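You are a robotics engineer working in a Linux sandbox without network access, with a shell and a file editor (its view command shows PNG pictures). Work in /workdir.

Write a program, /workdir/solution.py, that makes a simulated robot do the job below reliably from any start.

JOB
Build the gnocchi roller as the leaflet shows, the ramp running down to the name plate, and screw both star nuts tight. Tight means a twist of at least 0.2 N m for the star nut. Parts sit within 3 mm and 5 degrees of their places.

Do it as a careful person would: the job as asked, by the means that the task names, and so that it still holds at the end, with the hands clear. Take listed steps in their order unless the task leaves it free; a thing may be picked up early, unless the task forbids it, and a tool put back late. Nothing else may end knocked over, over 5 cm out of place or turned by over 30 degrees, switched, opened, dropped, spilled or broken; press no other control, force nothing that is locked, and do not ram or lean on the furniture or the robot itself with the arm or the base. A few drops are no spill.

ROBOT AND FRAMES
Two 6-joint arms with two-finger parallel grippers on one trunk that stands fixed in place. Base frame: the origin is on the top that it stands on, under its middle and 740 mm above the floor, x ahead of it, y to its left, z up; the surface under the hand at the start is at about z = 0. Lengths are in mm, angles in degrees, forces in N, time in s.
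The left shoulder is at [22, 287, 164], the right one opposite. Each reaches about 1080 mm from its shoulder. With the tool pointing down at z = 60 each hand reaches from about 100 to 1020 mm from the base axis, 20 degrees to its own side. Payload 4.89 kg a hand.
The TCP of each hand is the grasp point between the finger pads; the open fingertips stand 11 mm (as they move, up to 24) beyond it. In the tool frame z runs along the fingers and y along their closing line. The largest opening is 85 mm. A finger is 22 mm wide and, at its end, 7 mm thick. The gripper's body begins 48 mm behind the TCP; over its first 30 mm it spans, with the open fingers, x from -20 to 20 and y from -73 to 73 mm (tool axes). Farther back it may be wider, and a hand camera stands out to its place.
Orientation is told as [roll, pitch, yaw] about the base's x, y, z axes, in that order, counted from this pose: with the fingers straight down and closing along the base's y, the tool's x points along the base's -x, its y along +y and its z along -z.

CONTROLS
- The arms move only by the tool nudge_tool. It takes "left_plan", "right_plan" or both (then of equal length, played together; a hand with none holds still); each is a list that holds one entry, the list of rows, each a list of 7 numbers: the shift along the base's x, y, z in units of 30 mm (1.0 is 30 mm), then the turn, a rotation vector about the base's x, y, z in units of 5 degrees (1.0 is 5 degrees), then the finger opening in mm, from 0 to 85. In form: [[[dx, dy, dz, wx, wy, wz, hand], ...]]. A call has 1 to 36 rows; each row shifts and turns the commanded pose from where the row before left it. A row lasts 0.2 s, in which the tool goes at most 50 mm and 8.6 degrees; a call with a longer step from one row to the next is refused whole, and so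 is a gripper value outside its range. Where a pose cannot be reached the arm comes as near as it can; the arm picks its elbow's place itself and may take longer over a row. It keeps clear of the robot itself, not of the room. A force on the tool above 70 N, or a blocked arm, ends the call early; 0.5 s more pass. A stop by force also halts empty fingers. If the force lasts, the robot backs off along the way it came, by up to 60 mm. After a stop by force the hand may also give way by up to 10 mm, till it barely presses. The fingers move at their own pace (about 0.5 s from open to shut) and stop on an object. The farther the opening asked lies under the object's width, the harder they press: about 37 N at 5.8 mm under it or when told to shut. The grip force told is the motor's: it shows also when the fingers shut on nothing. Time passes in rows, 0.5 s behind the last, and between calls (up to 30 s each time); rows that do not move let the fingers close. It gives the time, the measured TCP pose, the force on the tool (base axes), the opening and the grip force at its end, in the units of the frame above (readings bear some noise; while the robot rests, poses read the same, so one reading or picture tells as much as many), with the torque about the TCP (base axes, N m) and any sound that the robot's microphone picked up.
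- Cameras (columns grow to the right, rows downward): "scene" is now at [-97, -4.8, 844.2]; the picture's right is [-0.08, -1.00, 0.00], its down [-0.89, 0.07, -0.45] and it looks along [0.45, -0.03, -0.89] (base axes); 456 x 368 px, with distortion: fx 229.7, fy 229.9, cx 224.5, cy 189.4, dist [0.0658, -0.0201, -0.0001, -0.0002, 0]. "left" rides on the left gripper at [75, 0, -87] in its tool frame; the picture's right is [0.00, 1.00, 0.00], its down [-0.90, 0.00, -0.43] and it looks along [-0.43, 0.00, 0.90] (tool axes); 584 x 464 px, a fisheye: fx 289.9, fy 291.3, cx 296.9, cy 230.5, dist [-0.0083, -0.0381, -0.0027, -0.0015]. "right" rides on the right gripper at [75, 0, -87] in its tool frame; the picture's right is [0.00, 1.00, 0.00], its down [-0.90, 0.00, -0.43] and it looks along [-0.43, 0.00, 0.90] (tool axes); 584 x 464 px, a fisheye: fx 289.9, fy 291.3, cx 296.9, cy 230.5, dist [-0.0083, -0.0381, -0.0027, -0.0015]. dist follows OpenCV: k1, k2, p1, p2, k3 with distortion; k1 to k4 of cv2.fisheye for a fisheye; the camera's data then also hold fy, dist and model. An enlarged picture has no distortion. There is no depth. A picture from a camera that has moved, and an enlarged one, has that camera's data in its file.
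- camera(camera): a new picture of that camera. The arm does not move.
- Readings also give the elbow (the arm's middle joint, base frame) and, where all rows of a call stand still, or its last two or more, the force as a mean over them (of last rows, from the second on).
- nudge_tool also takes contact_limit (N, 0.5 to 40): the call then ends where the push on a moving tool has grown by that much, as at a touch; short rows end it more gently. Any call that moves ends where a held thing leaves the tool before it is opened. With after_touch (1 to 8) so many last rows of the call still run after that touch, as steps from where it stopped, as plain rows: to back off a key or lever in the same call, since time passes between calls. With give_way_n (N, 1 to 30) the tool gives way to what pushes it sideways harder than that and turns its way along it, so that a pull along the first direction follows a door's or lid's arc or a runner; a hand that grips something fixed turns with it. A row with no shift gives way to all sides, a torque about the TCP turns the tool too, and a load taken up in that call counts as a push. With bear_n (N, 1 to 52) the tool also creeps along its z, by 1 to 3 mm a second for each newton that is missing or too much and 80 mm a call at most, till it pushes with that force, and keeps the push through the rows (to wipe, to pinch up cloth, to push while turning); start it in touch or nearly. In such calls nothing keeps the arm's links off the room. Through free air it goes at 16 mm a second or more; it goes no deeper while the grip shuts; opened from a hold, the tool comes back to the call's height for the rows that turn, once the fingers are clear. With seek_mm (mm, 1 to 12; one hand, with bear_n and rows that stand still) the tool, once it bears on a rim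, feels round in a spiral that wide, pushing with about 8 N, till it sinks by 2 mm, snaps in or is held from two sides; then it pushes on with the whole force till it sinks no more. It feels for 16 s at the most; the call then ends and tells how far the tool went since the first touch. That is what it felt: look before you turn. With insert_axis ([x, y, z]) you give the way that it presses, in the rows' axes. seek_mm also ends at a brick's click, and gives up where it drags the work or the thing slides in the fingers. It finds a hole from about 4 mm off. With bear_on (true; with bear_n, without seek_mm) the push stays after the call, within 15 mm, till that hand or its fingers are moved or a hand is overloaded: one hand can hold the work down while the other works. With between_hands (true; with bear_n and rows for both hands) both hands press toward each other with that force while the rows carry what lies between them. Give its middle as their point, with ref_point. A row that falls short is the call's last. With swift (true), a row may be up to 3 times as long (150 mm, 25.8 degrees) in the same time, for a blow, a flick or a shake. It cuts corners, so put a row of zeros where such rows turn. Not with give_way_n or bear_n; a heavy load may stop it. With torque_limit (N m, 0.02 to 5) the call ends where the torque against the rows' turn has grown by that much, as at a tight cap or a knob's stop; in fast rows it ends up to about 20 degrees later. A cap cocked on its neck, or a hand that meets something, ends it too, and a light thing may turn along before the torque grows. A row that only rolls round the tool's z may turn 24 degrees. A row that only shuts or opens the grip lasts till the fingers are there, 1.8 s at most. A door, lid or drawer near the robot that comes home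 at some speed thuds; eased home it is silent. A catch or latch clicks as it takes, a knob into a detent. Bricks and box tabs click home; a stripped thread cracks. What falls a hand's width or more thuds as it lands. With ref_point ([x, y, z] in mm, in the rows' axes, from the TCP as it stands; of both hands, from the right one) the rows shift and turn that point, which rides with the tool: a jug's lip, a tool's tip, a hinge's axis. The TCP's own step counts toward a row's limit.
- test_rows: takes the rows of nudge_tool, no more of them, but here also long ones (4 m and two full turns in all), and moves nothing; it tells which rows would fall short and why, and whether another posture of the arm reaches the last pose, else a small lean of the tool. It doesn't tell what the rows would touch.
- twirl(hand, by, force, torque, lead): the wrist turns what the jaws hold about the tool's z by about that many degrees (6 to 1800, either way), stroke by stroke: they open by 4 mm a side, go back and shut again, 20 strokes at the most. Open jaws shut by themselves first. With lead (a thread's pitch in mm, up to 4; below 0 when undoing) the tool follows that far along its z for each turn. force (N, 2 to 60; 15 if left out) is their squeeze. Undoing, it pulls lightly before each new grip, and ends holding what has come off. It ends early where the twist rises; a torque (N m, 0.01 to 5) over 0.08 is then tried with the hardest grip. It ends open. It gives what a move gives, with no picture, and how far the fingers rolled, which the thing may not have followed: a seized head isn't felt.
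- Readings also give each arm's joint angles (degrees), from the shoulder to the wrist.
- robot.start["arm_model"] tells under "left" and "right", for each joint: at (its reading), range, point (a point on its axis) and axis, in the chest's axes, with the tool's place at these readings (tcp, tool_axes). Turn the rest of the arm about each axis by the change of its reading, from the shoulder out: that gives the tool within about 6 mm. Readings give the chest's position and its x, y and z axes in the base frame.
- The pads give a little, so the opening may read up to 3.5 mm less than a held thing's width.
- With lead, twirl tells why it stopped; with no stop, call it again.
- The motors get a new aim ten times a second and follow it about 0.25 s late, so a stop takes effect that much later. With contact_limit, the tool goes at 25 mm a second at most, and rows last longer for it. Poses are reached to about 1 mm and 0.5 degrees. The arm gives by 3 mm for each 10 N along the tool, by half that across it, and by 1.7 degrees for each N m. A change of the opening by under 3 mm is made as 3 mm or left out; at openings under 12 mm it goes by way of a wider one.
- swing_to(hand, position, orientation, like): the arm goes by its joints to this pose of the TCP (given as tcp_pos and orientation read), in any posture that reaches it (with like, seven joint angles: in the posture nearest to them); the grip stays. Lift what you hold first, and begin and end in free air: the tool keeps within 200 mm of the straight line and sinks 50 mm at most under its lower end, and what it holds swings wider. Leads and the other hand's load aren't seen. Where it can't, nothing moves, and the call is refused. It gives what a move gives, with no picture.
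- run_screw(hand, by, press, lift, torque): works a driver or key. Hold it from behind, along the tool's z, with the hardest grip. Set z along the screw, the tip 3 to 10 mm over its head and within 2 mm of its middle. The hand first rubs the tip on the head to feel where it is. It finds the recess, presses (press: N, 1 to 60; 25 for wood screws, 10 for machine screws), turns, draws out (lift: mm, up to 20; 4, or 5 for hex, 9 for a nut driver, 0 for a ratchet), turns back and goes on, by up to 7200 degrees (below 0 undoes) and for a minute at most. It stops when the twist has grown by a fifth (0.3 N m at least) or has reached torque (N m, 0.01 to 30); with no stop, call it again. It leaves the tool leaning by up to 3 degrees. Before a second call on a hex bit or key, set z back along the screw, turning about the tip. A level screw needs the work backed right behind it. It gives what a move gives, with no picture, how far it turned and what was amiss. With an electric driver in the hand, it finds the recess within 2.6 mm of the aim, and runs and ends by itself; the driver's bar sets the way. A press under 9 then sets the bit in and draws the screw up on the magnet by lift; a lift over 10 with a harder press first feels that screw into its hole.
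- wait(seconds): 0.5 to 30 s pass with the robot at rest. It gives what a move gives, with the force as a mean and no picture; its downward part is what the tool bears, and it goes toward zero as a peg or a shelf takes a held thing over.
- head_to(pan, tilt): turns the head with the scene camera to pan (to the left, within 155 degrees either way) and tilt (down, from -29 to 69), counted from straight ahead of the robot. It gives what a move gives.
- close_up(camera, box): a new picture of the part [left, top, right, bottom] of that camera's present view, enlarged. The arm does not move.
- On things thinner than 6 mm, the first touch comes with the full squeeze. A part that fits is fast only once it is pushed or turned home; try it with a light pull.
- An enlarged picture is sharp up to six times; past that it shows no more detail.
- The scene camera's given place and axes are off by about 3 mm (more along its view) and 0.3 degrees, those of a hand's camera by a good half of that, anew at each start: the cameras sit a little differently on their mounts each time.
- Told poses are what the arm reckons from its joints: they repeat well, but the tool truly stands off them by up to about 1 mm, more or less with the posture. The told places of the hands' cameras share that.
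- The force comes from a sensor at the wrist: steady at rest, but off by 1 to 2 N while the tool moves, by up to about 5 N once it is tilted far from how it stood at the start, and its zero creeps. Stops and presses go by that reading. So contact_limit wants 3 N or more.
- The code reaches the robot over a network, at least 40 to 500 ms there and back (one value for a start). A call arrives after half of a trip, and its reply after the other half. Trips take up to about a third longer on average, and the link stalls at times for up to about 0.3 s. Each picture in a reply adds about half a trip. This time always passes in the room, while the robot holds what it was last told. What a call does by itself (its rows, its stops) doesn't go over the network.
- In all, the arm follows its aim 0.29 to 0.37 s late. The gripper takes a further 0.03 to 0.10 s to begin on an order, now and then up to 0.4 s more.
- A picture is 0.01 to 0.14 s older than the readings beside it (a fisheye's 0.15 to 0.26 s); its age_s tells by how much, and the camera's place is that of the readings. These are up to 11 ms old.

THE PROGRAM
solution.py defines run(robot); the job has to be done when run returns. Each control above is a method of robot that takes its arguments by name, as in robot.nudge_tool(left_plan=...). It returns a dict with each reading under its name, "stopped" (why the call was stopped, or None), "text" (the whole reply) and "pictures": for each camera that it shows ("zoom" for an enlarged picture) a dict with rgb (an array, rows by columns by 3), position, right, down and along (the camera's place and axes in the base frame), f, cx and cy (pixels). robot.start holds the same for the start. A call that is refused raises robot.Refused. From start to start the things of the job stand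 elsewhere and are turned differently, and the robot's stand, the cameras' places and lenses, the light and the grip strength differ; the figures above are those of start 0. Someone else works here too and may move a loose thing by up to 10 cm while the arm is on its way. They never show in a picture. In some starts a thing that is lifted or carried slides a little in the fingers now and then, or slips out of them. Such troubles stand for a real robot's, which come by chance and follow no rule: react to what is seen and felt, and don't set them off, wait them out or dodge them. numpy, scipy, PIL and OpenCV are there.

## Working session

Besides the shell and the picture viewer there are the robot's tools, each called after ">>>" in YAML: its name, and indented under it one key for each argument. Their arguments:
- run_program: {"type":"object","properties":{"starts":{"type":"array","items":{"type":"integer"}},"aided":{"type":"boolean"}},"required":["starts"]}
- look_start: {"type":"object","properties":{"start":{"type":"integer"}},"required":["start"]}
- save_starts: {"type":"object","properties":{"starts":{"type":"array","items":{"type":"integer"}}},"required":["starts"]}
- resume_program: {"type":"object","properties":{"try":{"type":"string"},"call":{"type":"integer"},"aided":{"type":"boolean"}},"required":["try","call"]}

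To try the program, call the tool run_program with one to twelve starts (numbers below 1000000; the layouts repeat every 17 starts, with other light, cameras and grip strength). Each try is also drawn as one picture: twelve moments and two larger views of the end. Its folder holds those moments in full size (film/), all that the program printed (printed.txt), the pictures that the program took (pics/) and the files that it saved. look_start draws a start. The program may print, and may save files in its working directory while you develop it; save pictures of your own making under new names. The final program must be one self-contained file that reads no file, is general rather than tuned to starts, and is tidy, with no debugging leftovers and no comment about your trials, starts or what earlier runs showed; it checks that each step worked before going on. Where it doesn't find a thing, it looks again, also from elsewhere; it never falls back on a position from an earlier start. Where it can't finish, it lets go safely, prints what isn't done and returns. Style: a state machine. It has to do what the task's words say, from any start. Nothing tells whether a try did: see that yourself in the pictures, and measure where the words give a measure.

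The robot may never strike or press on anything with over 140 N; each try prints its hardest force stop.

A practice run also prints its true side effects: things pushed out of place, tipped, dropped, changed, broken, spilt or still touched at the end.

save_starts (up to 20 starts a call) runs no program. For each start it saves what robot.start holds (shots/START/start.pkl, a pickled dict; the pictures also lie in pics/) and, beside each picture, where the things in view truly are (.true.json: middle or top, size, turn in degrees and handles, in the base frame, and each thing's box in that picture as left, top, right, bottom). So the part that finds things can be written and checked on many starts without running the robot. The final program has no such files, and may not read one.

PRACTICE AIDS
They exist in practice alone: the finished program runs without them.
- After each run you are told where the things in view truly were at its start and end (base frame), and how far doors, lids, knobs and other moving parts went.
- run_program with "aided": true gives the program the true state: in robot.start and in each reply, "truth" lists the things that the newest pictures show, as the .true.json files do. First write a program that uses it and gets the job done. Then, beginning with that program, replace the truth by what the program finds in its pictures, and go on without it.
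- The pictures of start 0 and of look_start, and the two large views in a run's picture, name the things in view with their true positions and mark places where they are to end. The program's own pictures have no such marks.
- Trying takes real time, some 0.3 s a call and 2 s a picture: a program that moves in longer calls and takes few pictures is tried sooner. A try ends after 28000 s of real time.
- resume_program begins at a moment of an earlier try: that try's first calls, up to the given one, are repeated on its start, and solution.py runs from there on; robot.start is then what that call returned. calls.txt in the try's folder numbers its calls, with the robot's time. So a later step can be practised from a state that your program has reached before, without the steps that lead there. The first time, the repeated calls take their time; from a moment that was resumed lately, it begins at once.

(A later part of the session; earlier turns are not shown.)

```bash
cd /workdir && cat src/d_view.py src/e_hand.py
```

```text
# ---------------------------------------------------------------- pictures

# Mean and spread of each paint's tint (against the table's) and brightness, as View.tint gives them.
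PAINTS = {
    "table": ((0.0, 0.0, -0.35), (0.025, 0.04, 0.45)),
    "board": ((-0.045, -0.005, -0.1), (0.025, 0.04, 0.4)),
    "cream": ((-0.11, -0.12, 0.0), (0.04, 0.07, 0.45)),
    "paper": ((-0.19, -0.29, -0.05), (0.035, 0.05, 0.4)),
    "wood": ((0.16, 0.17, -0.5), (0.05, 0.09, 0.5)),
    "brown": ((0.22, -0.01, -1.05), (0.08, 0.11, 0.4)),
    "teal": ((-0.7, -0.26, -0.8), (0.17, 0.07, 0.6)),
    "black": ((-0.17, -0.27, -1.25), (0.07, 0.12, 0.42)),
    "red": ((0.8, -0.12, -0.8), (0.2, 0.1, 0.4)),
}
EDGE_BINS = 8
TABLE_MIDDLE, TABLE_REACH = np.array([380.0, 0.0, 0.0]), 620.0


def camera_pose(picture):
    pose = shift(*picture["position"])
    pose[:3, :3] = Rotation.from_matrix(np.c_[picture["right"], picture["down"], picture["along"]]).as_matrix()
    return pose


class Camera:
    """A camera's lens, how it truly sits against its told place, and the tint that the table has in it."""

    def __init__(self, robot, name):
        self.robot, self.name = robot, name
        self.lens = robot.start["pictures"][name]
        self.correction = np.eye(4)
        self.table_tint = np.array([0.18, 0.33])

    def pixels(self, pose, points):
        """Where points lie in the plain, distorted picture taken from a pose."""
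        local, k = apply(inv(pose), points), self.lens["dist"]
        flat = np.hypot(local[:, 0], local[:, 1]) + 1e-9
        if self.lens["model"] == "fisheye":
            off_axis = np.arctan2(flat, local[:, 2])
        else:
            off_axis = np.minimum(flat / np.maximum(local[:, 2], 1), 1.6)
        radius = off_axis * (1 + k[0] * off_axis ** 2 + k[1] * off_axis ** 4)
        return local[:, :2] * (radius / flat * self.lens["f"])[:, None] + [self.lens["cx"], self.lens["cy"]]

    def zoom(self, boxes):
        limits = np.tile(self.lens["rgb"].shape[1::-1], 2)
        boxes = np.clip(np.round(boxes), 0, limits).astype(int).tolist()
        return View([self.robot.close_up(camera=self.name, box=box)["pictures"]["zoom"] for box in boxes], self)

    def balance(self, view):
        """Takes the commonest tint near the expected one for the table's."""
        points = TABLE_MIDDLE + lattice(200, 350, 8)
        tints = view.pick(view.tint, view.project(points[view.shows(points)]))[:, :2]
        for width in (3, 2, 1, 1, 1) * (len(tints) > 100):
            weights = np.exp(-np.square((tints - self.table_tint) / [0.04, 0.06] / width).sum(1))
            self.table_tint = np.average(tints, axis=0, weights=weights + 1e-9)


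class View:
    """Enlarged pictures from one place of a camera, joined, with the robot's own body masked out."""

    def __init__(self, pictures, camera):
        self.camera, self.told = camera, camera_pose(pictures[0])
        self.correct(camera.correction)
        self.focal = max(picture["f"] for picture in pictures)
        spans = np.array([[(np.array(corner) - [p["cx"], p["cy"]]) / p["f"] * self.focal
                           for corner in ((0, 0), p["rgb"].shape[1::-1])] for p in pictures])
        self.centre = -spans[:, 0].min(0)
        self.size = np.round(spans[:, 1].max(0) + self.centre).astype(int)
        self.rgb = np.zeros((self.size[1], self.size[0], 3), np.uint8)
        self.open = np.zeros(self.rgb.shape[:2], np.uint8)
        for picture, span in zip(pictures, spans):
            scale = self.focal / picture["f"]
            warp = np.c_[scale * np.eye(2), span[0] + self.centre]
            piece = cv2.warpAffine(picture["rgb"], warp, self.size, borderMode=cv2.BORDER_REPLICATE)
            covered = cv2.warpAffine(np.ones(picture["rgb"].shape[:2], np.uint8), warp, self.size) > 0
            shared = covered & (self.open > 0)
            if shared.sum() > 500:
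                piece = cv2.convertScaleAbs(piece, alpha=self.rgb[shared].mean() / piece[shared].mean())
            self.rgb[covered], self.open[covered] = piece[covered], 1
        self.open = cv2.erode(self.open, np.ones((7, 7)), borderValue=0)
        self.tone = cv2.GaussianBlur(np.sqrt(self.rgb.astype(np.float32) + 4), (0, 0), 0.9)
        self.changed = None
        self.edge_cache = {}

    def correct(self, correction):
        self.pose = self.told @ correction
        self.eye = self.pose[:3, 3]

    def local(self, points):
        return (points - self.eye) @ self.pose[:3, :3]

    def project(self, points):
        local = self.local(points)
        return local[..., :2] / np.maximum(local[..., 2:], 1) * self.focal + self.centre

    def pick(self, image, pixels):
        """The image's values at these pixels, those of its border where they lie outside."""
        column = (pixels[..., 0] + 0.5).astype(np.int32).clip(0, self.size[0] - 1)
        row = (pixels[..., 1] + 0.5).astype(np.int32).clip(0, self.size[1] - 1)
        return image[row, column]

    def shows(self, points):
        return self.pick(self.open, self.project(points)) > 0

    def mask(self, corner_sets, margin):
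        """Masks out convex bodies, each given by its corners."""
        for corners in corner_sets:
            depth = self.local(corners)[:, 2]
            if depth.min() > 5:
                outline = cv2.convexHull(self.project(corners).clip(-2e4, 2e4).astype(np.int32))
                cv2.fillConvexPoly(self.open, outline, 0)
                cv2.polylines(self.open, [outline], True, 0, int(2 * margin * self.focal / depth.mean()) + 3)

    def without(self, corner_sets, margin=0.5):
        """This view with more bodies masked out."""
        other = copy.copy(self)
        other.open, other.paints = self.open.copy(), self.paints
        other.mask(corner_sets, margin)
        return other

    def compare(self, tone, shown):
        """Marks where this view differs from an earlier one from the same place, or where that showed nothing."""
        ratios = cv2.GaussianBlur(2 * np.log(self.tone / tone), (0, 0), 1.2)
        ratios -= np.median(ratios[self.open > 0], axis=0)
        brightness = ratios.mean(2, keepdims=True)
        self.changed = (np.linalg.norm(ratios - brightness, axis=2) > 0.05) | (np.abs(brightness[..., 0]) > 0.15)
        self.changed |= shown == 0

    def is_new(self, points):
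        """Which points may show something that has not been there before."""
        return np.ones(len(points), bool) if self.changed is None else self.pick(self.changed, self.project(points))

    def tint(self):
        """Red against green and green against blue, as logarithms, and the brightness likewise."""
        light = 2 * np.log(cv2.GaussianBlur(self.tone, (0, 0), 0.8))
        brightness = light.mean(2)
        brightness -= np.percentile(brightness[self.open > 0], 80) if self.open.any() else 0
        return np.dstack([light[..., 0] - light[..., 1], light[..., 1] - light[..., 2], brightness])

    def paints(self):
        """For each paint, how likely each pixel shows it."""
        tint = self.tint - np.float32([*self.camera.table_tint, 0])
        paints = {}
        for name, (mean, spread) in PAINTS.items():
            misfit = np.square((tint - np.float32(mean)) / np.float32(spread)) @ np.float32([1 / 6] * 3)
            paints[name] = ((1 + misfit) ** -4.5 / np.prod(spread)).astype(np.float16)
        total = sum(paints.values(), np.full(tint.shape[:2], 0.3, np.float32))
        for odds in paints.values():
            odds /= total
        paints["cream"] = paints["cream"] + paints["paper"] * (self.rgb[..., :2].min(2) > 225)
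        return paints

    def edge_maps(self, spread):
        """For each direction, how clear an edge lies within so many pixels of each pixel."""
        if not self.edge_cache:
            dx, dy = (cv2.Sobel(self.tone, cv2.CV_32F, *order, scale=1 / 8) for order in ((1, 0), (0, 1)))
            a, b = (dx * dx - dy * dy).sum(2), 2 * (dx * dy).sum(2)
            strength = np.sqrt(np.hypot(a, b))
            clear = np.clip((strength - 0.04 - 2 * np.median(strength)) / 0.25, 0, 1)
            self.edge_cache[0] = np.array([np.uint8(255 * clear * np.clip(
                (a * np.cos(angle) + b * np.sin(angle)) / (strength ** 2 + 1e-9) * 4 - 2.4, 0, 1))
                for angle in np.float32(np.arange(EDGE_BINS) * 2 * np.pi / EDGE_BINS)])
        if spread not in self.edge_cache:
            for stale in list(self.edge_cache)[1:-1]:
                del self.edge_cache[stale]
            size = (2 * spread + 1,) * 2
            self.edge_cache[spread] = np.array([cv2.blur(cv2.dilate(layer, np.ones(size)), size)
                                                for layer in self.edge_cache[0]])
        return self.edge_cache[spread]


# ---------------------------------------------------------------- fitting a model to a picture

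@dataclass
class Sighting:
    """A fitted pose: what share of the model is in view, and what shares of the edges and of the colours
    in view the picture bears out."""
    pose: np.ndarray
    seen: float
    edges: float
    colour: float

    @property
    def match(self):
        return 0.7 * self.edges + 0.3 * self.colour

    @property
    def merit(self):
        return self.match * min(1.0, 0.6 + self.seen)

    def or_better(self, rivals):
        """This sighting, or a rival that is clearly better without hiding more of the thing."""
        better = [rival for rival in rivals if rival.merit > self.merit + 0.03 and rival.seen > self.seen - 0.08]
        return max(better, key=merit, default=self)


def merit(sighting):
    return sighting.merit


def unhidden(points, view, others):
    return view.shows(points) & ~others.hides(points + 1.5 * unit(view.eye - points), view.eye, 0.3)


def edges_in_view(shape, pose, view, others):
    shown = shape.edges_seen(apply(inv(pose), view.eye))
    return shown[unhidden(apply(pose, shape.edge_points[shown]), view, others)]


def match_edges(shape, shown, pose, view, reach):
    """For model edge points: the way across the edge, how far the picture's edge lies that way (within
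    reach), how clear it is, the length that each point stands for, and the size of a pixel there."""
    points = apply(pose, shape.edge_points[shown])
    sight = points - view.eye
    across = np.cross(unit(sight), shape.edge_ways[shown] @ pose[:3, :3].T)
    lengths = shape.edge_lengths[shown] * np.linalg.norm(across, axis=1)
    across = unit(across)
    pixels = view.project(points)
    tangents = unit(view.project(points + 0.1 * np.cross(across, unit(sight))) - pixels)
    normals = np.c_[-tangents[:, 1], tangents[:, 0]]
    gain = np.einsum("ij,ij->i", view.project(points + 0.1 * across) - pixels, normals) / 0.1
    normals *= np.sign(gain)[:, None]
    pixel = 1 / np.maximum(np.abs(gain), 1e-3)
    span = max(reach / np.median(pixel), 2.0)
    steps = np.arange(-np.ceil(span) - 1, np.ceil(span) + 1.5)
    grid = (pixels[:, None] + steps[:, None] * normals[:, None]).astype(np.float32)
    profile = sum(cv2.remap(view.tone, grid + np.float32(k * tangents[:, None]), None, cv2.INTER_LINEAR,
                            borderMode=cv2.BORDER_REPLICATE) for k in (-3, -1.5, 0, 1.5, 3)) / 5
    slope = np.linalg.norm(np.diff(profile, axis=1), axis=2)
    steps = steps[:-1] + 0.5
    peaks = (slope[:, 1:-1] >= slope[:, :-2]) & (slope[:, 1:-1] > slope[:, 2:])
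    merit = peaks * np.sqrt(np.clip(slope[:, 1:-1] - 0.06, 0, 0.6)) * np.exp(-(steps[1:-1] / span) ** 2)
    best, rows = merit.argmax(1) + 1, np.arange(len(points))
    before, peak, after = slope[rows, best - 1], slope[rows, best], slope[rows, best + 1]
    offsets = steps[best] + 0.5 * (before - after) / np.minimum(before - 2 * peak + after, -1e-6)
    clear = (merit.max(1) > 0) * np.clip((peak - 0.08) / 0.2, 0, 1)
    return points, across, np.clip(offsets, -span - 1, span + 1) * pixel, clear, lengths, pixel


def edge_equations(shape, shown, pose, view, reach, frame):
    """Normal equations for a small motion of the shape, taken in the given frame."""
    points, across, offsets, clear, lengths, pixel = match_edges(shape, shown, pose, view, reach)
    ways = across @ frame[:3, :3]
    rows = np.c_[ways, np.radians(np.cross(apply(inv(frame), points), ways))]
    spread = 0.3 * reach + 0.3 * pixel
    weights = clear * lengths / 4 / (spread ** 2 + pixel ** 2 / 4) / (1 + (offsets / spread) ** 2) ** 1.5
    return rows.T @ (rows * weights[:, None]), rows.T @ (weights * offsets)


def fit(shape, pose, view, others, slack, axes=np.eye(4), reaches=(5, 3, 2, 1.2, 0.8, 0.6)):
    """Moves a pose till the shape's edges lie on those in the picture. Slack tells how unsure the pose is,
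    as shifts along and turns about the given axes, through the shape's middle."""
    frame = shift(*apply(pose, shape.middle) - axes[:3, 3]) @ axes
    stiffness = 1 / np.square(slack)
    start, moved, shown, shown_at = pose, np.zeros(6), None, None
    for reach in np.repeat(reaches, 2):
        if shown is None or np.abs(moved - shown_at).max() > 2:
            shown, shown_at = edges_in_view(shape, pose, view, others), moved
        if len(shown) < 8:
            break
        matrix, vector = edge_equations(shape, shown, pose, view, reach, frame @ shift(*moved[:3]))
        step = np.linalg.solve(matrix + np.diag(stiffness), vector - stiffness * moved)
        moved = untwist(shift(*moved[:3] + step[:3]) @ turn(step[3:]) @ turn(moved[3:]))
        pose = frame @ twist(moved) @ inv(frame) @ start
    return judge(shape, pose, view, others)


def calibrate(sightings, shape, pose, others, camera_slack, slack):
    """Finds how a camera truly sits, together with the pose of a thing, from pairs of a view and the
    pose that the thing seems to have in it."""
    stiffness, moved = 20 / np.square(np.r_[camera_slack, slack]), np.zeros(12)
    for _ in range(3):
        matrix, vector = np.diag(stiffness), -stiffness * moved
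        for view, seeming in sightings:
            shown = edges_in_view(shape, seeming, view, others)
            weights, pulls = edge_equations(shape, shown, seeming, view, 0.8, view.pose)
            link = inv(view.told @ twist(moved[:6])) @ pose @ twist(moved[6:])
            carried = np.array([untwist(link @ twist(axis / 100) @ inv(link)) * 100 for axis in np.eye(6)])
            chain, error = np.c_[-np.eye(6), carried.T], untwist(inv(view.pose) @ seeming @ inv(link))
            matrix, vector = matrix + chain.T @ weights @ chain, vector + chain.T @ (pulls + weights @ error)
        moved = moved + np.linalg.solve(matrix, vector)
    return twist(moved[:6]), pose @ twist(moved[6:])


def judge(shape, pose, view, others):
    """How well the picture bears out a pose. Edges of all directions count alike, so that one long line in the
    picture does not pass for a thing."""
    eye = apply(inv(pose), view.eye)
    facing = shape.edges_seen(eye)
    shown = facing[unhidden(apply(pose, shape.edge_points[facing]), view, others)]
    if len(shown) < 8:
        return Sighting(pose, 0.0, 0.0, 0.0)
    points, across, offsets, clear, lengths, pixel = match_edges(shape, shown, pose, view, 0.8)
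    ways = unit(view.project(points + across) - view.project(points))
    borne_out, all_edges = ((ways.T * weights) @ ways + 0.02 * weights.sum() * np.eye(2) for weights in (
        lengths * clear * np.exp(-(offsets / (0.45 + 0.7 * pixel)) ** 2), lengths + 1e-6))
    edges = np.sqrt(np.linalg.det(borne_out) / np.linalg.det(all_edges))
    skin = shape.skin_seen(eye)
    skin = skin[(shape.skin_colours[skin] != "steel") & unhidden(apply(pose, shape.skin_points[skin]), view, others)]
    colours = paint_at(view, shape.skin_colours[skin], view.project(apply(pose, shape.skin_points[skin])))
    return Sighting(pose, len(shown) / len(facing), edges, colours.mean() if len(skin) else 0.0)


def paint_at(view, colours, pixels):
    """How well these pixels (..., point, 2) show the colours that the points should have."""
    values = np.zeros(pixels.shape[:-1], np.float32)
    for colour in set(colours):
        values[..., colours == colour] = view.pick(view.paints[colour], pixels[..., colours == colour, :])
    return values


def some(indices, count):
    return indices[(np.arange(min(count, len(indices))) * 0.6180339 % 1 * len(indices)).astype(int)]


def rate_shifts(shape, pose, shifts, view, others, step):
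    """A rough merit for each shift of a pose; step is the distance between neighbouring shifts."""
    middle = shift(*np.median(shifts, axis=0)) @ pose
    eye = apply(inv(middle), view.eye)
    edges = some(edges_in_view(shape, middle, view, others), 90)
    skin = shape.skin_seen(eye)
    skin = some(skin[shape.skin_colours[skin] != "steel"], 60)
    skin = skin[unhidden(apply(middle, shape.skin_points[skin]), view, others)]
    if len(edges) < 12 or len(skin) < 6:
        return np.zeros(len(shifts))
    points = apply(middle, shape.edge_points[edges])
    ways = view.project(points + shape.edge_ways[edges] @ pose[:3, :3].T) - view.project(points)
    bins = np.round((np.arctan2(ways[:, 1], ways[:, 0]) / np.pi + 0.5) * EDGE_BINS).astype(int) % EDGE_BINS
    maps = view.edge_maps(int(np.clip(0.5 * step * view.focal / np.linalg.norm(eye - shape.middle), 1, 8)))
    pixels = view.project(apply(pose, shape.edge_points[edges]) + shifts[:, None]).round().astype(np.int32)
    clear = maps[bins, pixels[..., 1].clip(0, view.size[1] - 1), pixels[..., 0].clip(0, view.size[0] - 1)]
    pixels = view.project(apply(pose, shape.skin_points[skin]) + shifts[:, None])
    colours = paint_at(view, shape.skin_colours[skin], pixels)
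    return 0.6 / 255 * np.average(clear, axis=1, weights=np.hypot(*ways.T)) + 0.4 * colours.mean(1)


# ---------------------------------------------------------------- moving and looking

ROW_STEP, ROW_ANGLE = 35.0, 7.0
PARKS = {"left": shift(290, 210, 620) @ DOWNWARD, "right": shift(290, -210, 620) @ DOWNWARD}


class Setback(Exception):
    """Something did not go as meant."""


def rows_through(poses, opening):
    return [[*map(float, np.r_[(b[:3, 3] - a[:3, 3]) / 30, rotvec(b @ inv(a)) / 5]), float(opening)]
            for a, b in zip(poses, poses[1:])]


class Hand:
    """One arm with its gripper and its camera."""

    def __init__(self, body, name):
        self.body, self.name, self.opening = body, name, WIDEST
        start = body.robot.start
        self.arm = Arm(start["arm_model"][name], np.array(start["chest position"]))
        self.read(start)
        self.camera = Camera(body.robot, name)
        self.mount = inv(self.pose) @ camera_pose(self.camera.lens)
        self.trail = []      # the way that it has come through free air since it was parked
        self.shunned = []    # poses at which something has gone wrong in the present step

    def read(self, reply):
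        self.pose = shift(*reply[self.name + "_tcp_pos"])
        self.pose[:3, :3] = Rotation.from_euler("xyz", reply[self.name + "_orientation"], degrees=True).as_matrix()
        self.pose = self.pose @ DOWNWARD
        self.gap = reply[self.name + "_finger_gap"]

    @property
    def shape(self):
        return gripper_shape(int(np.clip(round(self.gap), 0, WIDEST)))

    def sweep(self, stops, step=ROW_STEP, step_angle=ROW_ANGLE):
        return np.array([pose for a, b in zip(stops, stops[1:]) for pose in self.arm.sweep(a, b, step, step_angle)[1:]])

    def follow(self, poses, **options):
        """Takes the tool through these poses, one to a row, and lets it come to rest.
        Returns why it stopped early, or None."""
        for first in range(0, len(poses), 32):
            piece = [*straight(self.pose, poses[first], 45, 8), *poses[first + 1:first + 32]]
            rows = rows_through(piece + piece[-1:] * 2, self.opening)
            reply = self.body.call("nudge_tool", **{self.name + "_plan": [rows]}, **options)
            leaning = re.search(r"leant on something, up to \d\d+", reply["text"])
            stopped = reply["stopped"] or leaning and f"the arm {leaning[0]} N"
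            distance, angle = between(self.pose, piece[-1])
            if stopped or distance > 8 or angle > 3:
                return stopped or "the arm fell short"
        return None

    def move(self, target, step=ROW_STEP, **options):
        """A straight move that has to arrive."""
        stopped = self.follow(straight(self.pose, target, step, ROW_ANGLE)[1:], **options)
        if stopped:
            raise Setback(stopped)

    def feel(self, target, force, step=2.5):
        """A slow straight move that ends at a touch. Returns why it stopped early, or None."""
        return self.follow(straight(self.pose, target, step, ROW_ANGLE)[1:], contact_limit=force)

    def travel(self, stops):
        """A move through free air, by way of these poses."""
        poses = [self.pose, *self.sweep([self.pose, *stops])]
        stopped = self.follow(poses[1:])
        self.trail += poses[:np.argmin([sum(between(pose, self.pose)) for pose in poses])] + [self.pose]
        if stopped:
            raise Setback(stopped)

    def reaches(self, stops):
        """Whether the robot itself says that the hand can go by way of these poses."""
        poses = self.sweep([self.pose, *stops], 200, 45)
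        rows = rows_through([self.pose, *poses[::-(len(poses) // 36 + 1)][::-1]], 60)
        try:
            reply = self.body.robot.test_rows(**{self.name + "_plan": [rows]})
        except self.body.robot.Refused:
            return False
        return "short" not in reply["text"]

    def grip(self, opening):
        self.opening = float(np.clip(opening, 0, WIDEST))
        self.follow([self.pose])

    def settle(self, target, within):
        """Closes in on a pose till the measured pose agrees with it."""
        for _ in range(4):
            if max(between(self.pose, target)) > within:
                self.move(target, step=10, contact_limit=12)

    def look(self, points, margin=10.0, tiles=1):
        """An enlarged view of the region of these points, made of tiles x tiles pictures."""
        eye = self.pose @ self.mount
        pixels, lens = self.camera.pixels(eye, points), self.camera.lens
        scale = lens["f"] / np.linalg.norm(points - eye[:3, 3], axis=1).mean()
        half = np.clip(np.ptp(pixels, axis=0).max() / 2 + margin * scale, 50, 170)
        centre = np.array([lens["cx"], lens["cy"]])
        middle = ((pixels.min(0) + pixels.max(0)) / 2).clip(centre - 215 + half, centre + 215 - half)
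        size = min(half, 1.15 * half / tiles)
        middles = middle + list(itertools.product(np.linspace(size - half, half - size, tiles), repeat=2))
        view = self.camera.zoom(np.c_[middles - size, middles + size])
        view.mask([apply(self.pose, solid.corners) for solid in self.shape.in_view.solids], 1.5)
        return view


class Body:
    """The robot: its two hands and its head."""

    def __init__(self, robot):
        self.robot = robot
        self.hands = [Hand(self, name) for name in HANDS]
        self.camera = Camera(robot, "scene")
        self.eye = None

    def call(self, control, **arguments):
        reply = getattr(self.robot, control)(**arguments)
        for hand in self.hands:
            hand.read(reply)
        return reply

    def face_table(self):
        self.call("head_to", pan=0, tilt=62)
        self.eye = camera_pose(self.robot.camera(camera="scene")["pictures"]["scene"])

    def survey(self):
        """The head's view of the table."""
        tile = level(rectangle(158, 200), 0)
        tiles = [self.camera.pixels(self.eye, tile + [x, y, 0]) for x in (370, 85, 655) for y in (0, -370, 370)]
        view = self.camera.zoom([np.r_[corners.min(0), corners.max(0)] for corners in tiles])
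        for hand in self.hands:
            view.mask([apply(hand.pose, solid.corners) for solid in hand.shape.in_view.solids], 8)
            view.mask([np.r_[a + radius * BALL, b + radius * BALL]
                       for a, b, radius in hand.arm.posture(hand.pose[None])[2]], 10)
        view.mask([solid.corners for solid in MAST.shape.hulls.solids], 8)
        return view
```

```bash
cd /workdir && cat src/f_kinds.py src/g_world.py
```

```text
# ---------------------------------------------------------------- how things lie, are held and are set in

Grasp = collections.namedtuple("Grasp", "pose point width cost final widest")


def grasps(point, closing, approach, width, depth, leans, cost=0.0, final=True, widest=WIDEST):
    """Tool poses that pinch a point along `closing`, with the fingertips `depth` beyond it. The tool comes
    along `approach`, leant about the closing line. Only final grasps are used to set the part in.
    The fingers have room to open to `widest`."""
    found = []
    for lean, side in itertools.product(leans, (1, -1)):
        pose = np.eye(4)
        pose[:3, 1] = side * unit(closing)
        pose[:3, 2] = apply(turn(unit(closing) * lean), unit(approach))
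        pose[:3, 0] = np.cross(pose[:3, 1], pose[:3, 2])
        pose[:3, 3] = point + pose[:3, 2] * (depth - fingertip(width))
        found.append(Grasp(pose, np.array(point, float), width, cost, final, widest))
    return found


def leans(most, step=15):
    return range(-most, most + 1, step)


def both_ways(*angles):
    return [sign * angle for angle in angles for sign in (1, -1)]


def round_grasps(point, width, depth, angles, step=6, **options):
    """Grasps from all sides of an upright round piece."""
    return [grasp for angle in range(0, 180, step) for grasp in grasps(
        point, rot_z(angle)[:3, 0], -UP, width, depth, angles, **options)]


def barrel_grasps(x, step, angles, depths):
    """Grasps from all sides of a roller; deep ones at right angles to its axle are the best.
    Where its sides are not free, it can be taken by the barrel's ends."""
    found = []
    for spin, lean, depth in itertools.product(range(0, 360, step), angles, depths):
        _, closing, approach = rot_x(spin)[:3, :3].T
        found += grasps((x, 0, 0), closing, approach, 35.4, depth, [lean], abs(lean) / 15 + (8 - depth) / 2)
    for approach in (rot_x(spin)[:3, 2] for spin in range(0, 360, 10)):
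        found += grasps(-12 * approach, X, approach, 78, 5, [0], cost=2, final=False)
    return found


@dataclass(eq=False)
class Kind:
    """A sort of thing."""
    name: str
    shape: Shape
    colour: str
    rests: tuple = ([np.eye(4)],)       # the ways it can lie, in ranks from the commonest on
    stands: tuple = (np.eye(4),)        # the ways to put it down from which it can be set in
    lays: tuple = ()                    # ways to put it down that lead toward those
    likenesses: tuple = (np.eye(4),)    # the turns that leave it looking the same
    doubles: tuple = (np.eye(4),)       # the turns that leave its outline much the same
    grasps: tuple = ()
    entry: float = 0.0                  # how far it is lowered into its place
    sink: float = 0.0                   # how far its pegs go into holes when it is upright
    axis: np.ndarray = None             # the axis that it may turn about in its place
    seats: tuple = ()                   # a board's holders for parts

    def __post_init__(self):
        self.key = self.shape.skin_points[self.shape.skin_colours == self.colour].mean(0)
        self.spread = 6 + 0.3 * self.shape.radius

    def rests_to(self, rank):
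        return list(itertools.chain(*self.rests[:rank]))

    def ways_down(self, regrips):
        """The ways to put it down after which it has to be taken anew so often."""
        return (self.stands, self.lays, self.rests[-1] * bool(self.lays))[regrips - 1]

    def grasps_for(self, regrips):
        return [grasp for grasp in self.grasps if grasp.final or regrips]

    def tumbles(self):
        """Tilts of all sorts, as a part may have after a fall."""
        spacing = np.clip(1000 / self.shape.radius, 14, 20)
        ups = []
        for tilt in np.arange(spacing, 180, spacing):
            for bearing in np.linspace(0, 360, int(360 * np.sin(np.radians(tilt)) / spacing) + 1, endpoint=False):
                up = (rot_z(bearing) @ rot_x(tilt))[:3, 2]
                if not ups or max(np.max(ups @ like[:3, :3] @ up) for like in self.likenesses) < np.cos(
                        np.radians(0.7 * spacing)):
                    ups.append(up)
        return [aligning(up, UP) for up in ups]

    def apart(self, a, b):
        """How far two poses are apart, as the largest shift of a corner."""
        corners = self.shape.corners
        return min(np.linalg.norm(apply(a @ like, corners) - apply(b, corners), axis=1).max()
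                   for like in self.likenesses)

    def nearest(self, pose, other):
        """Of the poses that look like this one, the nearest to another."""
        return pose @ max(self.likenesses, key=lambda like: np.sum((pose @ like)[:3, :3] * other[:3, :3]))

    def offset(self, pose, place):
        """How a pose is off a place: sideways, upward, and by what angle."""
        error = inv(place) @ self.nearest(pose, place)
        angle = np.linalg.norm(rotvec(error))
        if self.axis is not None:
            angle = angle_between(error[:3, :3] @ self.axis, self.axis)
        return np.hypot(*error[:2, 3]), error[2, 3], angle


HALF_TURNS = [np.eye(4), rot_z(180)]
BASE = Kind("base", base_shape(), "teal")
LEAFLET = Kind("leaflet", leaflet_shape(), "paper")
MAST = Kind("mast", mast_shape(), "black")
RAMP = Kind("ramp", ramp_shape(), "wood", entry=12, sink=12,
            rests=[[np.eye(4), rot_y(27), rot_y(-27)], [rot_y(90), rot_y(-90)], [rot_x(163.4), rot_x(-90)]],
            stands=[rot_y(angle) for angle in both_ways(27, 45)], lays=[rot_x(-90), rot_y(90), rot_y(-90)],
            doubles=[np.eye(4), shift(y=-81.9) @ rot_x(16.6) @ rot_y(180) @ shift(y=81.9)],
            grasps=grasps((0, 6, 15), X, -UP, 54, 6, range(-30, 46, 15))
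            + grasps((0, 12, 19), X, -UP, 54, 4, leans(45), cost=1)
            + grasps((0, 14, 10), X, UP, 54, 5, [*leans(45), -37], final=False)
            + grasps((0, 28, 17), X, -Y, 54, 4, leans(30), final=False)
            + grasps((0, -16, 10), X, Y, 54, 3, leans(30), final=False)
            + grasps((17, 47, 18), UP, -X, 36, 3, leans(30), final=False)
            + grasps((-17, 47, 18), UP, X, 36, 3, leans(30), final=False))
FRAME = Kind("side frame", frame_shape(), "cream", likenesses=HALF_TURNS, entry=101,
             rests=[[np.eye(4)], [rot_y(90)], [rot_x(94.7), rot_x(180)]], lays=[rot_y(90), rot_x(94.7)],
             grasps=grasps((0, 0, 65), X, -UP, 16, 12, leans(45))
             + grasps((0, 0, 72), Y, -UP, 78.2, -2, both_ways(35, 45, 55), cost=3)
             + grasps((0, 0, 72), Y, -UP, 78.2, 3, both_ways(75, 90, 105), cost=1, final=False)
             + grasps((0, 0, 72), Y, -UP, 78.2, -2, both_ways(65, 75, 90, 105, 115), cost=3, final=False)
             + grasps((5, 0, 75), Y, -X, 25.8, 2.5, [0], cost=2, final=False, widest=30)
             + grasps((-5, 0, 75), Y, X, 25.8, 2.5, [0], cost=2, final=False, widest=30)
             + grasps((0, 0, 40), X, UP, 16, 8, leans(135), final=False))
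PLAIN_ROLLER = Kind("plain roller", roller_shape(crank=False), "wood", entry=38, axis=X,
                    grasps=barrel_grasps(0, 10, leans(36, 18), [8]),
                    likenesses=[half @ rot_x(angle) for half in HALF_TURNS for angle in range(0, 360, 10)])
CRANK_DOWN = [rot_x(-78), rot_x(78)]
CRANK_ROLLER = Kind("crank roller", roller_shape(crank=True), "wood", entry=38, axis=X,
                    grasps=barrel_grasps(12, 5, leans(18, 9), [8, 5]), rests=[CRANK_DOWN], stands=CRANK_DOWN)
HOPPER = Kind("hopper", hopper_shape(), "teal", likenesses=HALF_TURNS, entry=16,
              rests=[[np.eye(4)], [rot_x(108)], [rot_x(180)]], lays=[rot_x(108)],
              grasps=grasps((0, 0, 20), Y, -UP, 36.8, 9, leans(45))
              + grasps((0, 0, 24), X, -UP, 50.8, 4, leans(60), cost=2, final=False)
              + grasps((43, 0, 2.5), X, UP, 41.9, 4, leans(30), cost=2, final=False))
NUT = Kind("star nut", nut_shape(), "black", entry=11, axis=UP,
           likenesses=[rot_z(angle) for angle in range(0, 360, 60)],
           rests=[[np.eye(4)], [rot_x(tilt) @ rot_z(spin) for tilt in (79, 90, 104, 118) for spin in (0, 30)],
                  [rot_x(180)]],
           lays=[rot_x(79) @ rot_z(angle) for angle in (0, 30)],
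           grasps=round_grasps((0, 0, 35), 26.2, 3.5, [0], step=15)
           + round_grasps((0, 0, 35), 26.2, 3, both_ways(20, 35, 45, 53, 60), final=False)
           + round_grasps((0, 0, 13), 15, 2.5, both_ways(90, 105, 120, 135) + [180], final=False)
           + grasps((0, 0, 21), UP, X, 42, 2, range(0, 360, 15), cost=2, final=False))
PUSHER = Kind("dough pusher", pusher_shape(), "brown", likenesses=HALF_TURNS, entry=29,
              rests=[[np.eye(4)], [rot_x(77), rot_y(77), rot_x(109), rot_y(123)], [rot_x(180)]],
              lays=[rot_x(77), rot_y(77)],
              grasps=grasps((0, 0, 31.4), Y, -UP, 39.6, 4.5, leans(30))
              + round_grasps((0, 0, 52), 24, 7, leans(45), step=90, cost=3)
              + round_grasps((0, 0, 52), 24, 7, leans(60), cost=4, final=False)
              + grasps((0, 0, 30), UP, X, 60.5, 4, range(0, 360, 15), cost=2, final=False)
              + grasps((0, 0, 14), X, UP, 42, 3, leans(90), cost=1, final=False)
              + grasps((0, 0, 14), Y, UP, 28, 3, leans(90), cost=1, final=False))
PEGS = (-75, 70), (-5, 70)
FRAME_BOARD = Kind("side frame board", board_shape(PEGS), "board", likenesses=HALF_TURNS,
                   seats=[(RAMP, shift(70, 60, BOARD_TOP) @ rot_z(180))]
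                   + [(FRAME, shift(*peg, BOARD_TOP)) for peg in PEGS])
ROLLER_BOARD = Kind("roller board", board_shape(), "board", likenesses=HALF_TURNS,
                    seats=[(CRANK_ROLLER, shift(5, -20, 34) @ rot_z(90) @ rot_x(-78)),
                           (PLAIN_ROLLER, shift(-70, 40, 34) @ rot_z(90))])

Step = collections.namedtuple("Step", "name kind place spins", defaults=[(0,)])

# The leaflet's steps, with each part's place on the base. The crank is on the right, seen from the name plate,
# and may stand at any of its spins.
STEPS = [
    Step("ramp", RAMP, shift(0, -20, BASE_TOP)),
    Step("first side frame", FRAME, shift(-ROD_X, ROD_Y, BASE_TOP)),
    Step("second side frame", FRAME, shift(ROD_X, ROD_Y, BASE_TOP)),
    Step("plain roller", PLAIN_ROLLER, shift(0, ROD_Y + SLOT_Y, 85)),
    Step("crank roller", CRANK_ROLLER, shift(0, ROD_Y - SLOT_Y, 85), range(-170, 181, 10)),
    Step("hopper", HOPPER, shift(0, ROD_Y, 105)),
    Step("first star nut", NUT, shift(-ROD_X, ROD_Y, 110)),
    Step("second star nut", NUT, shift(ROD_X, ROD_Y, 110)),
    Step("dough pusher", PUSHER, shift(0, ROD_Y, 110.7)),
]


# ---------------------------------------------------------------- what stands where

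FOUND, SURE, PLAIN = 0.5, 0.66, 0.8
FINE = (2, 1.2, 0.8, 0.6)
UNSEEN = Sighting(None, 0.0, 0.0, 0.0)


class Thing:
    """Its pose is None while it is not known to lie anywhere. Clarity is how well the head last saw it."""

    def __init__(self, kind, pose=None):
        self.kind, self.shape, self.pose, self.clarity = kind, kind.shape, pose, 0.0
        self.taken_from = []

    @property
    def handled(self):
        return len(self.taken_from)

    @property
    def hulls(self):
        return self.shape.hulls.moved(self.pose)

    @property
    def corners(self):
        return apply(self.pose, self.shape.corners)

    @property
    def middle(self):
        return apply(self.pose, self.shape.middle)

    def has_lain(self, pose):
        """How often it has lain much like this, the present time included."""
        return sum(self.kind.apart(pose, other) < 0.6 * self.shape.radius for other in [*self.taken_from, self.pose])

    def put(self, pose):
        self.pose = pose if self.pose is None else self.kind.nearest(pose, self.pose)


class Relief:
    """The heights of things over the table, each top widened by a margin or, if that is below 0, narrowed."""

    cell = 2.0

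    def __init__(self, hulls, margin, floor=0.0):
        self.size = int(2 * TABLE_REACH / self.cell)
        self.heights = np.full((self.size, self.size), floor, np.float32)
        for corners in sorted((solid.corners for solid in hulls.solids), key=lambda c: c[:, 2].max()):
            if corners[:, 2].max() < 180:
                cv2.fillConvexPoly(self.heights, cv2.convexHull(self.cells(corners)), float(corners[:, 2].max()))
        width = 2 * round(abs(margin) / self.cell) + 1
        self.heights = (cv2.dilate if margin > 0 else cv2.erode)(self.heights, np.ones((width, width)))

    def cells(self, points):
        cells = (points[..., :2] - TABLE_MIDDLE[:2] + TABLE_REACH) / self.cell + 0.5
        return cells.astype(np.int32).clip(0, self.size - 1)

    def under(self, points):
        cells = self.cells(points)
        return self.heights[cells[..., 1], cells[..., 0]]


class World:
    """The base carries the parts that are mounted; the list of parts holds the loose ones."""

    def __init__(self):
        self.base, self.leaflet = Thing(BASE), Thing(LEAFLET)
        self.boards = [Thing(FRAME_BOARD), Thing(ROLLER_BOARD)]
        self.parts = [Thing(step.kind) for step in STEPS]
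        self.mast = Thing(MAST, np.eye(4))
        self.background = None    # the head's last view with nothing amiss, and where it showed no loose part
        self.refuted = []         # points at which a part was expected in vain

    def standing(self, *without):
        things = [self.base, self.leaflet, *self.boards, *self.parts, self.mast]
        return [thing for thing in things if thing.pose is not None and thing not in without]

    def loose(self, *without):
        return [part for part in self.standing(*without) if part in self.parts]

    def hulls(self, *without):
        return sum((thing.hulls for thing in self.standing(*without)), Hulls())

    def top(self, *without):
        """The height of the tallest thing but the leaflet."""
        things = self.standing(self.leaflet, self.mast, *without)
        return max([ROD_TOP] + [apply(thing.pose, thing.shape.points)[:, 2].max() for thing in things])

    def inland(self, points):
        """How far points lie at least from the table's edge, to go by the things that stand on it."""
        feet = np.concatenate([thing.corners[:, :2] for thing in self.standing(*self.parts)])
        sides = ConvexHull(feet).equations
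        return -(points[..., :2] @ sides[:, :2].T + sides[:, 2]).max(-1)

    def in_the_way(self, step, spare):
        """The loose parts that a step's part would touch in its place. With room to spare, also those that would
        lie under it, or in its swing."""
        place, shape = self.base.pose @ step.place, step.kind.shape
        cover = cKDTree(apply(place, shape.points)[:, :2])
        swing = sum((shape.hulls.moved(place @ rot_x(spin)) for spin in (step.spins if spare else [0])), Hulls())
        others = {part: apply(part.pose, part.shape.points) for part in self.loose()}
        return [part for part, points in others.items()
                if cover.query(points[:, :2])[0].min() < spare or swing.distance(points).min() < 0.75 * spare]

    def beside(self, thing):
        """The loose parts that lie close against a thing."""
        hulls = thing.hulls
        return [part for part in self.loose(thing) if hulls.distance(apply(part.pose, part.shape.points)).min() < 25]

    def forget(self, part):
        self.refuted.append(part.middle)
        part.pose = None

    def mount(self, part):
        self.parts.remove(part)
        self.base.shape = self.base.shape.carrying(part.shape, inv(self.base.pose) @ part.pose)

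    def relief(self, thing):
        """What the thing may lie on; till the boards are found, a part is taken to lie on one."""
        if thing not in self.parts:
            return Relief(Hulls(), 0)
        floor = BOARD_TOP * any(board.pose is None for board in self.boards)
        return Relief(self.hulls(thing, *self.loose()), -4, floor)

    def likely_spots(self, thing, view, middle=TABLE_MIDDLE, reach=TABLE_REACH, count=4):
        """Patches of the thing's size and colour, or just new ones, that no known thing accounts for.
        The nearer to the base, the likelier."""
        shape, colour = thing.shape, thing.kind.colour
        coloured = shape.skin_points[shape.skin_colours == colour]
        extent = np.sqrt(np.sort(coloured.var(0))[1:].mean())
        step = float(np.clip(extent / 5, 2.5, 8))
        points = middle * [1, 1, 0] + lattice(reach, reach, step)
        points[:, 2] = self.relief(thing).under(points) + np.abs(coloured[:, 2]).mean()
        view = view.without([part.corners for part in self.loose(thing)])
        paint, misleading = np.float32(view.pick(view.paints[colour], view.project(points))), (colour, "paper")
        if view.changed is not None and thing in self.parts:
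            paint, misleading = np.maximum(paint, 0.35) * view.is_new(points), (colour,)
        paint *= view.shows(points)
        for other in self.standing(thing):
            showing = np.flatnonzero(paint > 0.1)
            behind = unit(points[showing] - view.eye) * 250 * (other.kind.colour in misleading)
            paint[showing] *= ~other.hulls.hides(points[showing] + behind, view.eye, 3.0)
        if self.base.pose is not None:
            paint /= 1 + (np.linalg.norm(points - self.base.middle, axis=1) / 550) ** 4
        side = int(np.sqrt(len(points)))
        patch, surround = (cv2.GaussianBlur(paint.reshape(side, side), (0, 0), width * extent / step,
                                            borderType=cv2.BORDER_CONSTANT) for width in (0.8, 2.5))
        paint, spots = patch - surround, []
        while len(spots) < count and paint.max() > 0.05:
            row, column = np.unravel_index(paint.argmax(), paint.shape)
            spots.append(points[row * side + column])
            cv2.circle(paint, (int(column), int(row)), int(1.5 * extent / step + 2), 0, -1)
        return spots

    def search(self, thing, view, spots, rests):
        """The best sighting of a thing near any of these spots, lying in any of these ways."""
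        kind, shape = thing.kind, thing.shape
        others, relief = self.hulls(thing), self.relief(thing)
        view = view.without([part.corners for part in self.loose(thing)])
        step = float(np.clip(shape.radius / 18, 2.5, 8))
        feet = np.r_[some(shape.corners, 40), some(shape.skin_points, 60)]
        candidates = []
        for spot, rest in itertools.product(spots, rests):
            upright = rest[2, 2] > 0.999
            period = 360 / sum(like[2, 2] > 0.999 for like in kind.likenesses) if upright else 360
            shifts = spot + lattice(kind.spread, kind.spread, step)
            for yaw in np.arange(0, max(period, 60), np.clip(110 * step / shape.radius, 4, 15)):
                pose = rot_z(yaw) @ rest @ shift(*-kind.key)
                low = apply(pose, feet)
                shifts[:, 2] = (relief.under(low + shifts[:, None]) - low[:, 2]).max(1) - kind.sink * upright
                merits = rate_shifts(shape, pose, shifts, view, others, step)
                candidates.append((merits.max(), shift(*shifts[merits.argmax()]) @ pose, upright))
        tried, best = [], UNSEEN
        for _, pose, upright in sorted(candidates, key=lambda candidate: -candidate[0])[:120]:
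            if len(tried) < 10 and all(kind.apart(pose, other) > 2.5 * step for other in tried):
                tried.append(pose)
                tilt = 0.5 if upright else 6.0
                sighting = fit(shape, pose, view, others, [6, 6, 4 if thing.handled else 1.5, tilt, tilt, 8],
                               reaches=(1.5 * step, step, 2, 1.2, 0.8))
                best = max(best, self.weighed(thing, sighting, view, others), key=merit)
        return best

    def weighed(self, thing, seen, view, others):
        """A part cannot lie inside other things, nor have come where the picture is as before.
        Its colour tells nothing where that is all round it, too."""
        if thing not in self.parts:
            return seen
        skin = apply(seen.pose, thing.shape.skin_points)
        outline = cv2.convexHull(np.float32(view.project(skin)))[:, 0]
        outline = np.linspace(outline, np.roll(outline, 1, 0), 4, endpoint=False).reshape(-1, 2)
        surround = view.pick(view.paints[thing.kind.colour], 1.4 * outline - 0.4 * outline.mean(0)).mean()
        seen.colour = min(seen.colour, max(0.0, 1.2 - 1.4 * float(surround)))
        middle = apply(seen.pose, thing.shape.middle)
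        seen.edges *= 0.8 ** sum(np.linalg.norm(point - middle) < 15 for point in self.refuted)
        flesh = apply(seen.pose, thing.shape.skin_points - 3 * thing.shape.skin_normals)
        sunk = np.minimum(others.distance(flesh), flesh[:, 2] + 3) < -1
        shown = skin[unhidden(skin, view, others)]
        return seen if sunk.mean() < 0.06 and view.is_new(shown).sum() > 0.6 * len(shown) else UNSEEN

    def track(self, thing, view):
        """A sighting of a thing at its last place. Edges that run side by side are easily taken for each
        other, so a fit that leaves doubt is begun again from the likeliest shifts."""
        shape, others, pose, slack = thing.shape, self.hulls(thing), levelled(thing.pose), [4, 4, 0.5, 0.2, 0.2, 2]
        if thing in self.parts:
            tilt = 1.5 if thing.pose[2, 2] > 0.999 else 6.0
            pose, slack = thing.pose, [5, 5, 1.5, tilt, tilt, 5]
        best, shifts = fit(shape, pose, view, others, slack), lattice(12, 12, 1.5)
        for yaw in (0, 1.2, -1.2):
            if best.merit < PLAIN and best.seen > 0.05:
                turned = shift(*thing.middle) @ rot_z(yaw) @ shift(*-thing.middle) @ pose
                merits = rate_shifts(shape, turned, shifts, view, others, 1.5)
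                for _ in range(2):
                    start = shifts[merits.argmax()]
                    merits[np.linalg.norm(shifts - start, axis=1) < 3.1] = 0
                    best = max(best, fit(shape, shift(*start) @ turned, view, others, slack, reaches=FINE), key=merit)
        return best

    def locate(self, thing, view):
        """A sighting of a thing at or near its last place, however it lies."""
        seen, spots = self.track(thing, view), [apply(thing.pose, thing.kind.key)]
        if seen.merit < (0.75 if thing in self.parts else FOUND):
            spots += self.likely_spots(thing, view, spots[0], 45.0, 1) if thing in self.parts else []
            found = self.search(thing, view, spots, thing.kind.rests_to(3))
            seen = found if found.merit > seen.merit + 0.03 else seen
        seen = self.or_fallen(seen, thing, view, spots) if seen.merit < 0.75 else seen
        return self.reconsidered(seen, thing, view) if thing.handled or thing is self.base else seen

    def reconsidered(self, seen, thing, view):
        """A thing may lie nearer, farther or another way up than it seems to at first."""
        others, sight = self.hulls(thing), unit(view.eye - apply(seen.pose, thing.shape.middle))
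        poses = [shift(*step * sight) @ seen.pose @ double for step in leans(16, 8) for double in thing.kind.doubles]
        return seen.or_better(fit(thing.shape, pose, view, others, [5, 5, 4, 6, 6, 5]) for pose in poses)

    def or_fallen(self, seen, thing, view, spots):
        """This sighting, or a clearly better one of a part that has been handled and now lies askew."""
        found = self.search(thing, view, spots, thing.kind.tumbles) if thing.handled else UNSEEN
        return found if found.merit > max(0.6, seen.merit + 0.04) else seen

    def pick_out(self, part, view, poses, slack):
        """The best sighting of a part that should be close to one of these poses, but may have stuck higher up."""
        others = self.hulls(part)
        poses = sorted(poses, key=lambda pose: -judge(part.shape, pose, view, others).merit)
        seen = max((fit(part.shape, pose, view, others, slack) for pose in poses[:3]), key=merit)
        poses = [lifted(seen.pose, height) @ tilt for height in (4, 8, 12)
                 for tilt in (np.eye(4), rot_x(5), rot_x(-5), rot_y(4), rot_y(-4))]
        return seen.or_better(fit(part.shape, pose, view, others, [4, 4, 4, 5, 5, 3], reaches=(3, *FINE))
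                              for pose in poses)

    def find(self, thing, view, ranks=2):
        """Searches at the thing's last place and round it, then on the boards, then all over the table."""
        areas = [(board.pose[:3, 3], 200.0, 3) for board in self.boards if board.pose is not None]
        areas = areas * (thing in self.parts) + [(TABLE_MIDDLE, TABLE_REACH, 4)]
        best, rests = UNSEEN, thing.kind.rests_to(ranks)
        if thing.pose is not None:
            best = self.search(thing, view, [apply(thing.pose, thing.kind.key)], rests)
            areas.insert(0, (thing.pose[:3, 3], 140.0 + thing.kind.spread, 3))
        for area in areas:
            if best.merit < SURE:
                best = max(best, self.search(thing, view, self.likely_spots(thing, view, *area), rests), key=merit)
        if best.merit < SURE and thing.handled:
            return self.or_fallen(best, thing, view, self.likely_spots(thing, view, count=2))
        return self.along_card(best.pose, view) if thing is self.leaflet and best.pose is not None else best

    def along_card(self, pose, view):
        """The leaflet faces the work. Its ruled lines pass for its ends: of all shifts along it, the one that
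        explains most wins."""
        others, pose = self.hulls(self.leaflet), pose @ rot_z(180 * (apply(inv(pose), TABLE_MIDDLE)[1] > 0))
        fits = [fit(LEAFLET.shape, levelled(pose @ shift(x)), view, others, [6, 6, 1, 0.3, 0.3, 3], reaches=(9, 5, 2))
                for x in leans(240)]
        best = max(fits, key=lambda sighting: sighting.match ** 2 * sighting.seen)
        return fit(LEAFLET.shape, levelled(best.pose), view, others, [4, 4, 0.5, 0.2, 0.2, 2])

    def find_board(self, board, view):
        """A board is looked for under the first part that it holds."""
        kind, seat = board.kind.seats[0]
        anchor = max([self.search(part, view, [spot], [turn(rotvec(seat))]) for part in self.parts if part.kind is kind
                      for spot in self.likely_spots(part, view, count=5)] + [UNSEEN], key=merit)
        if anchor.merit > FOUND:
            board.pose = levelled(anchor.pose @ inv(seat))
            seen = self.locate(board, view)
            if seen.merit < 0.35:
                seen = self.search(board, view, anchor.pose[:3, 3] + lattice(90, 90, 90), board.kind.rests[0])
            if seen.merit > 0.35:
                board.put(seen.pose)

    def find_landmarks(self, view):
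        for thing in (self.leaflet, self.base):
            if thing.pose is None:
                self.note(thing, self.find(thing, view))
                if thing.pose is not None:
                    self.note(thing, self.track(thing, view))

    def take_stock(self, view, ranks=2):
        """Finds what the view shows of all that has no known place: first on the boards' holders, then anywhere."""
        self.find_landmarks(view)
        for board in self.boards:
            if board.pose is None:
                self.find_board(board, view)
            for (kind, seat), part in itertools.product(board.kind.seats, self.parts):
                if part.kind is kind and part.pose is None and board.pose is not None:
                    self.note(part, self.search(part, view, [apply(board.pose @ seat, kind.key)], kind.rests[0]))
        for part in sorted(self.parts, key=lambda part: -part.shape.radius):
            if part.pose is None:
                self.note(part, self.find(part, view, ranks))

    def note(self, thing, seen):
        if seen.merit > FOUND:
            thing.put(seen.pose)
            thing.clarity = seen.merit

    def review(self, view):
        """Checks all things against the head's view, and searches for those that have moved."""
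        doubtful = []
        if self.background:
            view.compare(*self.background)
        for thing in self.standing(self.mast):
            seen = self.track(thing, view)
            if seen.merit < max(0.35, 0.8 * thing.clarity):
                doubtful.append((thing, seen))
            elif np.linalg.norm((apply(seen.pose, thing.shape.corners) - thing.corners)[:, :2], axis=1).max() > 8:
                self.note(thing, seen)
            else:
                thing.clarity = seen.merit
        for thing, seen in doubtful:
            found = self.find(thing, view, ranks=3)
            if found.merit > max(FOUND, seen.merit + 0.1):
                self.note(thing, found)
            elif seen.merit > 0.4 or seen.seen < 0.25:
                thing.clarity = seen.merit
            elif thing not in (self.leaflet, *self.boards):
                thing.pose = None
        self.take_stock(view, ranks=3 if doubtful else 2)
        self.remember(view)

    def remember(self, view):
        """Keeps the head's view, if it shows all parts, to tell later what has changed."""
        if len(self.loose()) == len(self.parts):
            self.background = view.tone, view.without([part.corners for part in self.parts], 12).open
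```

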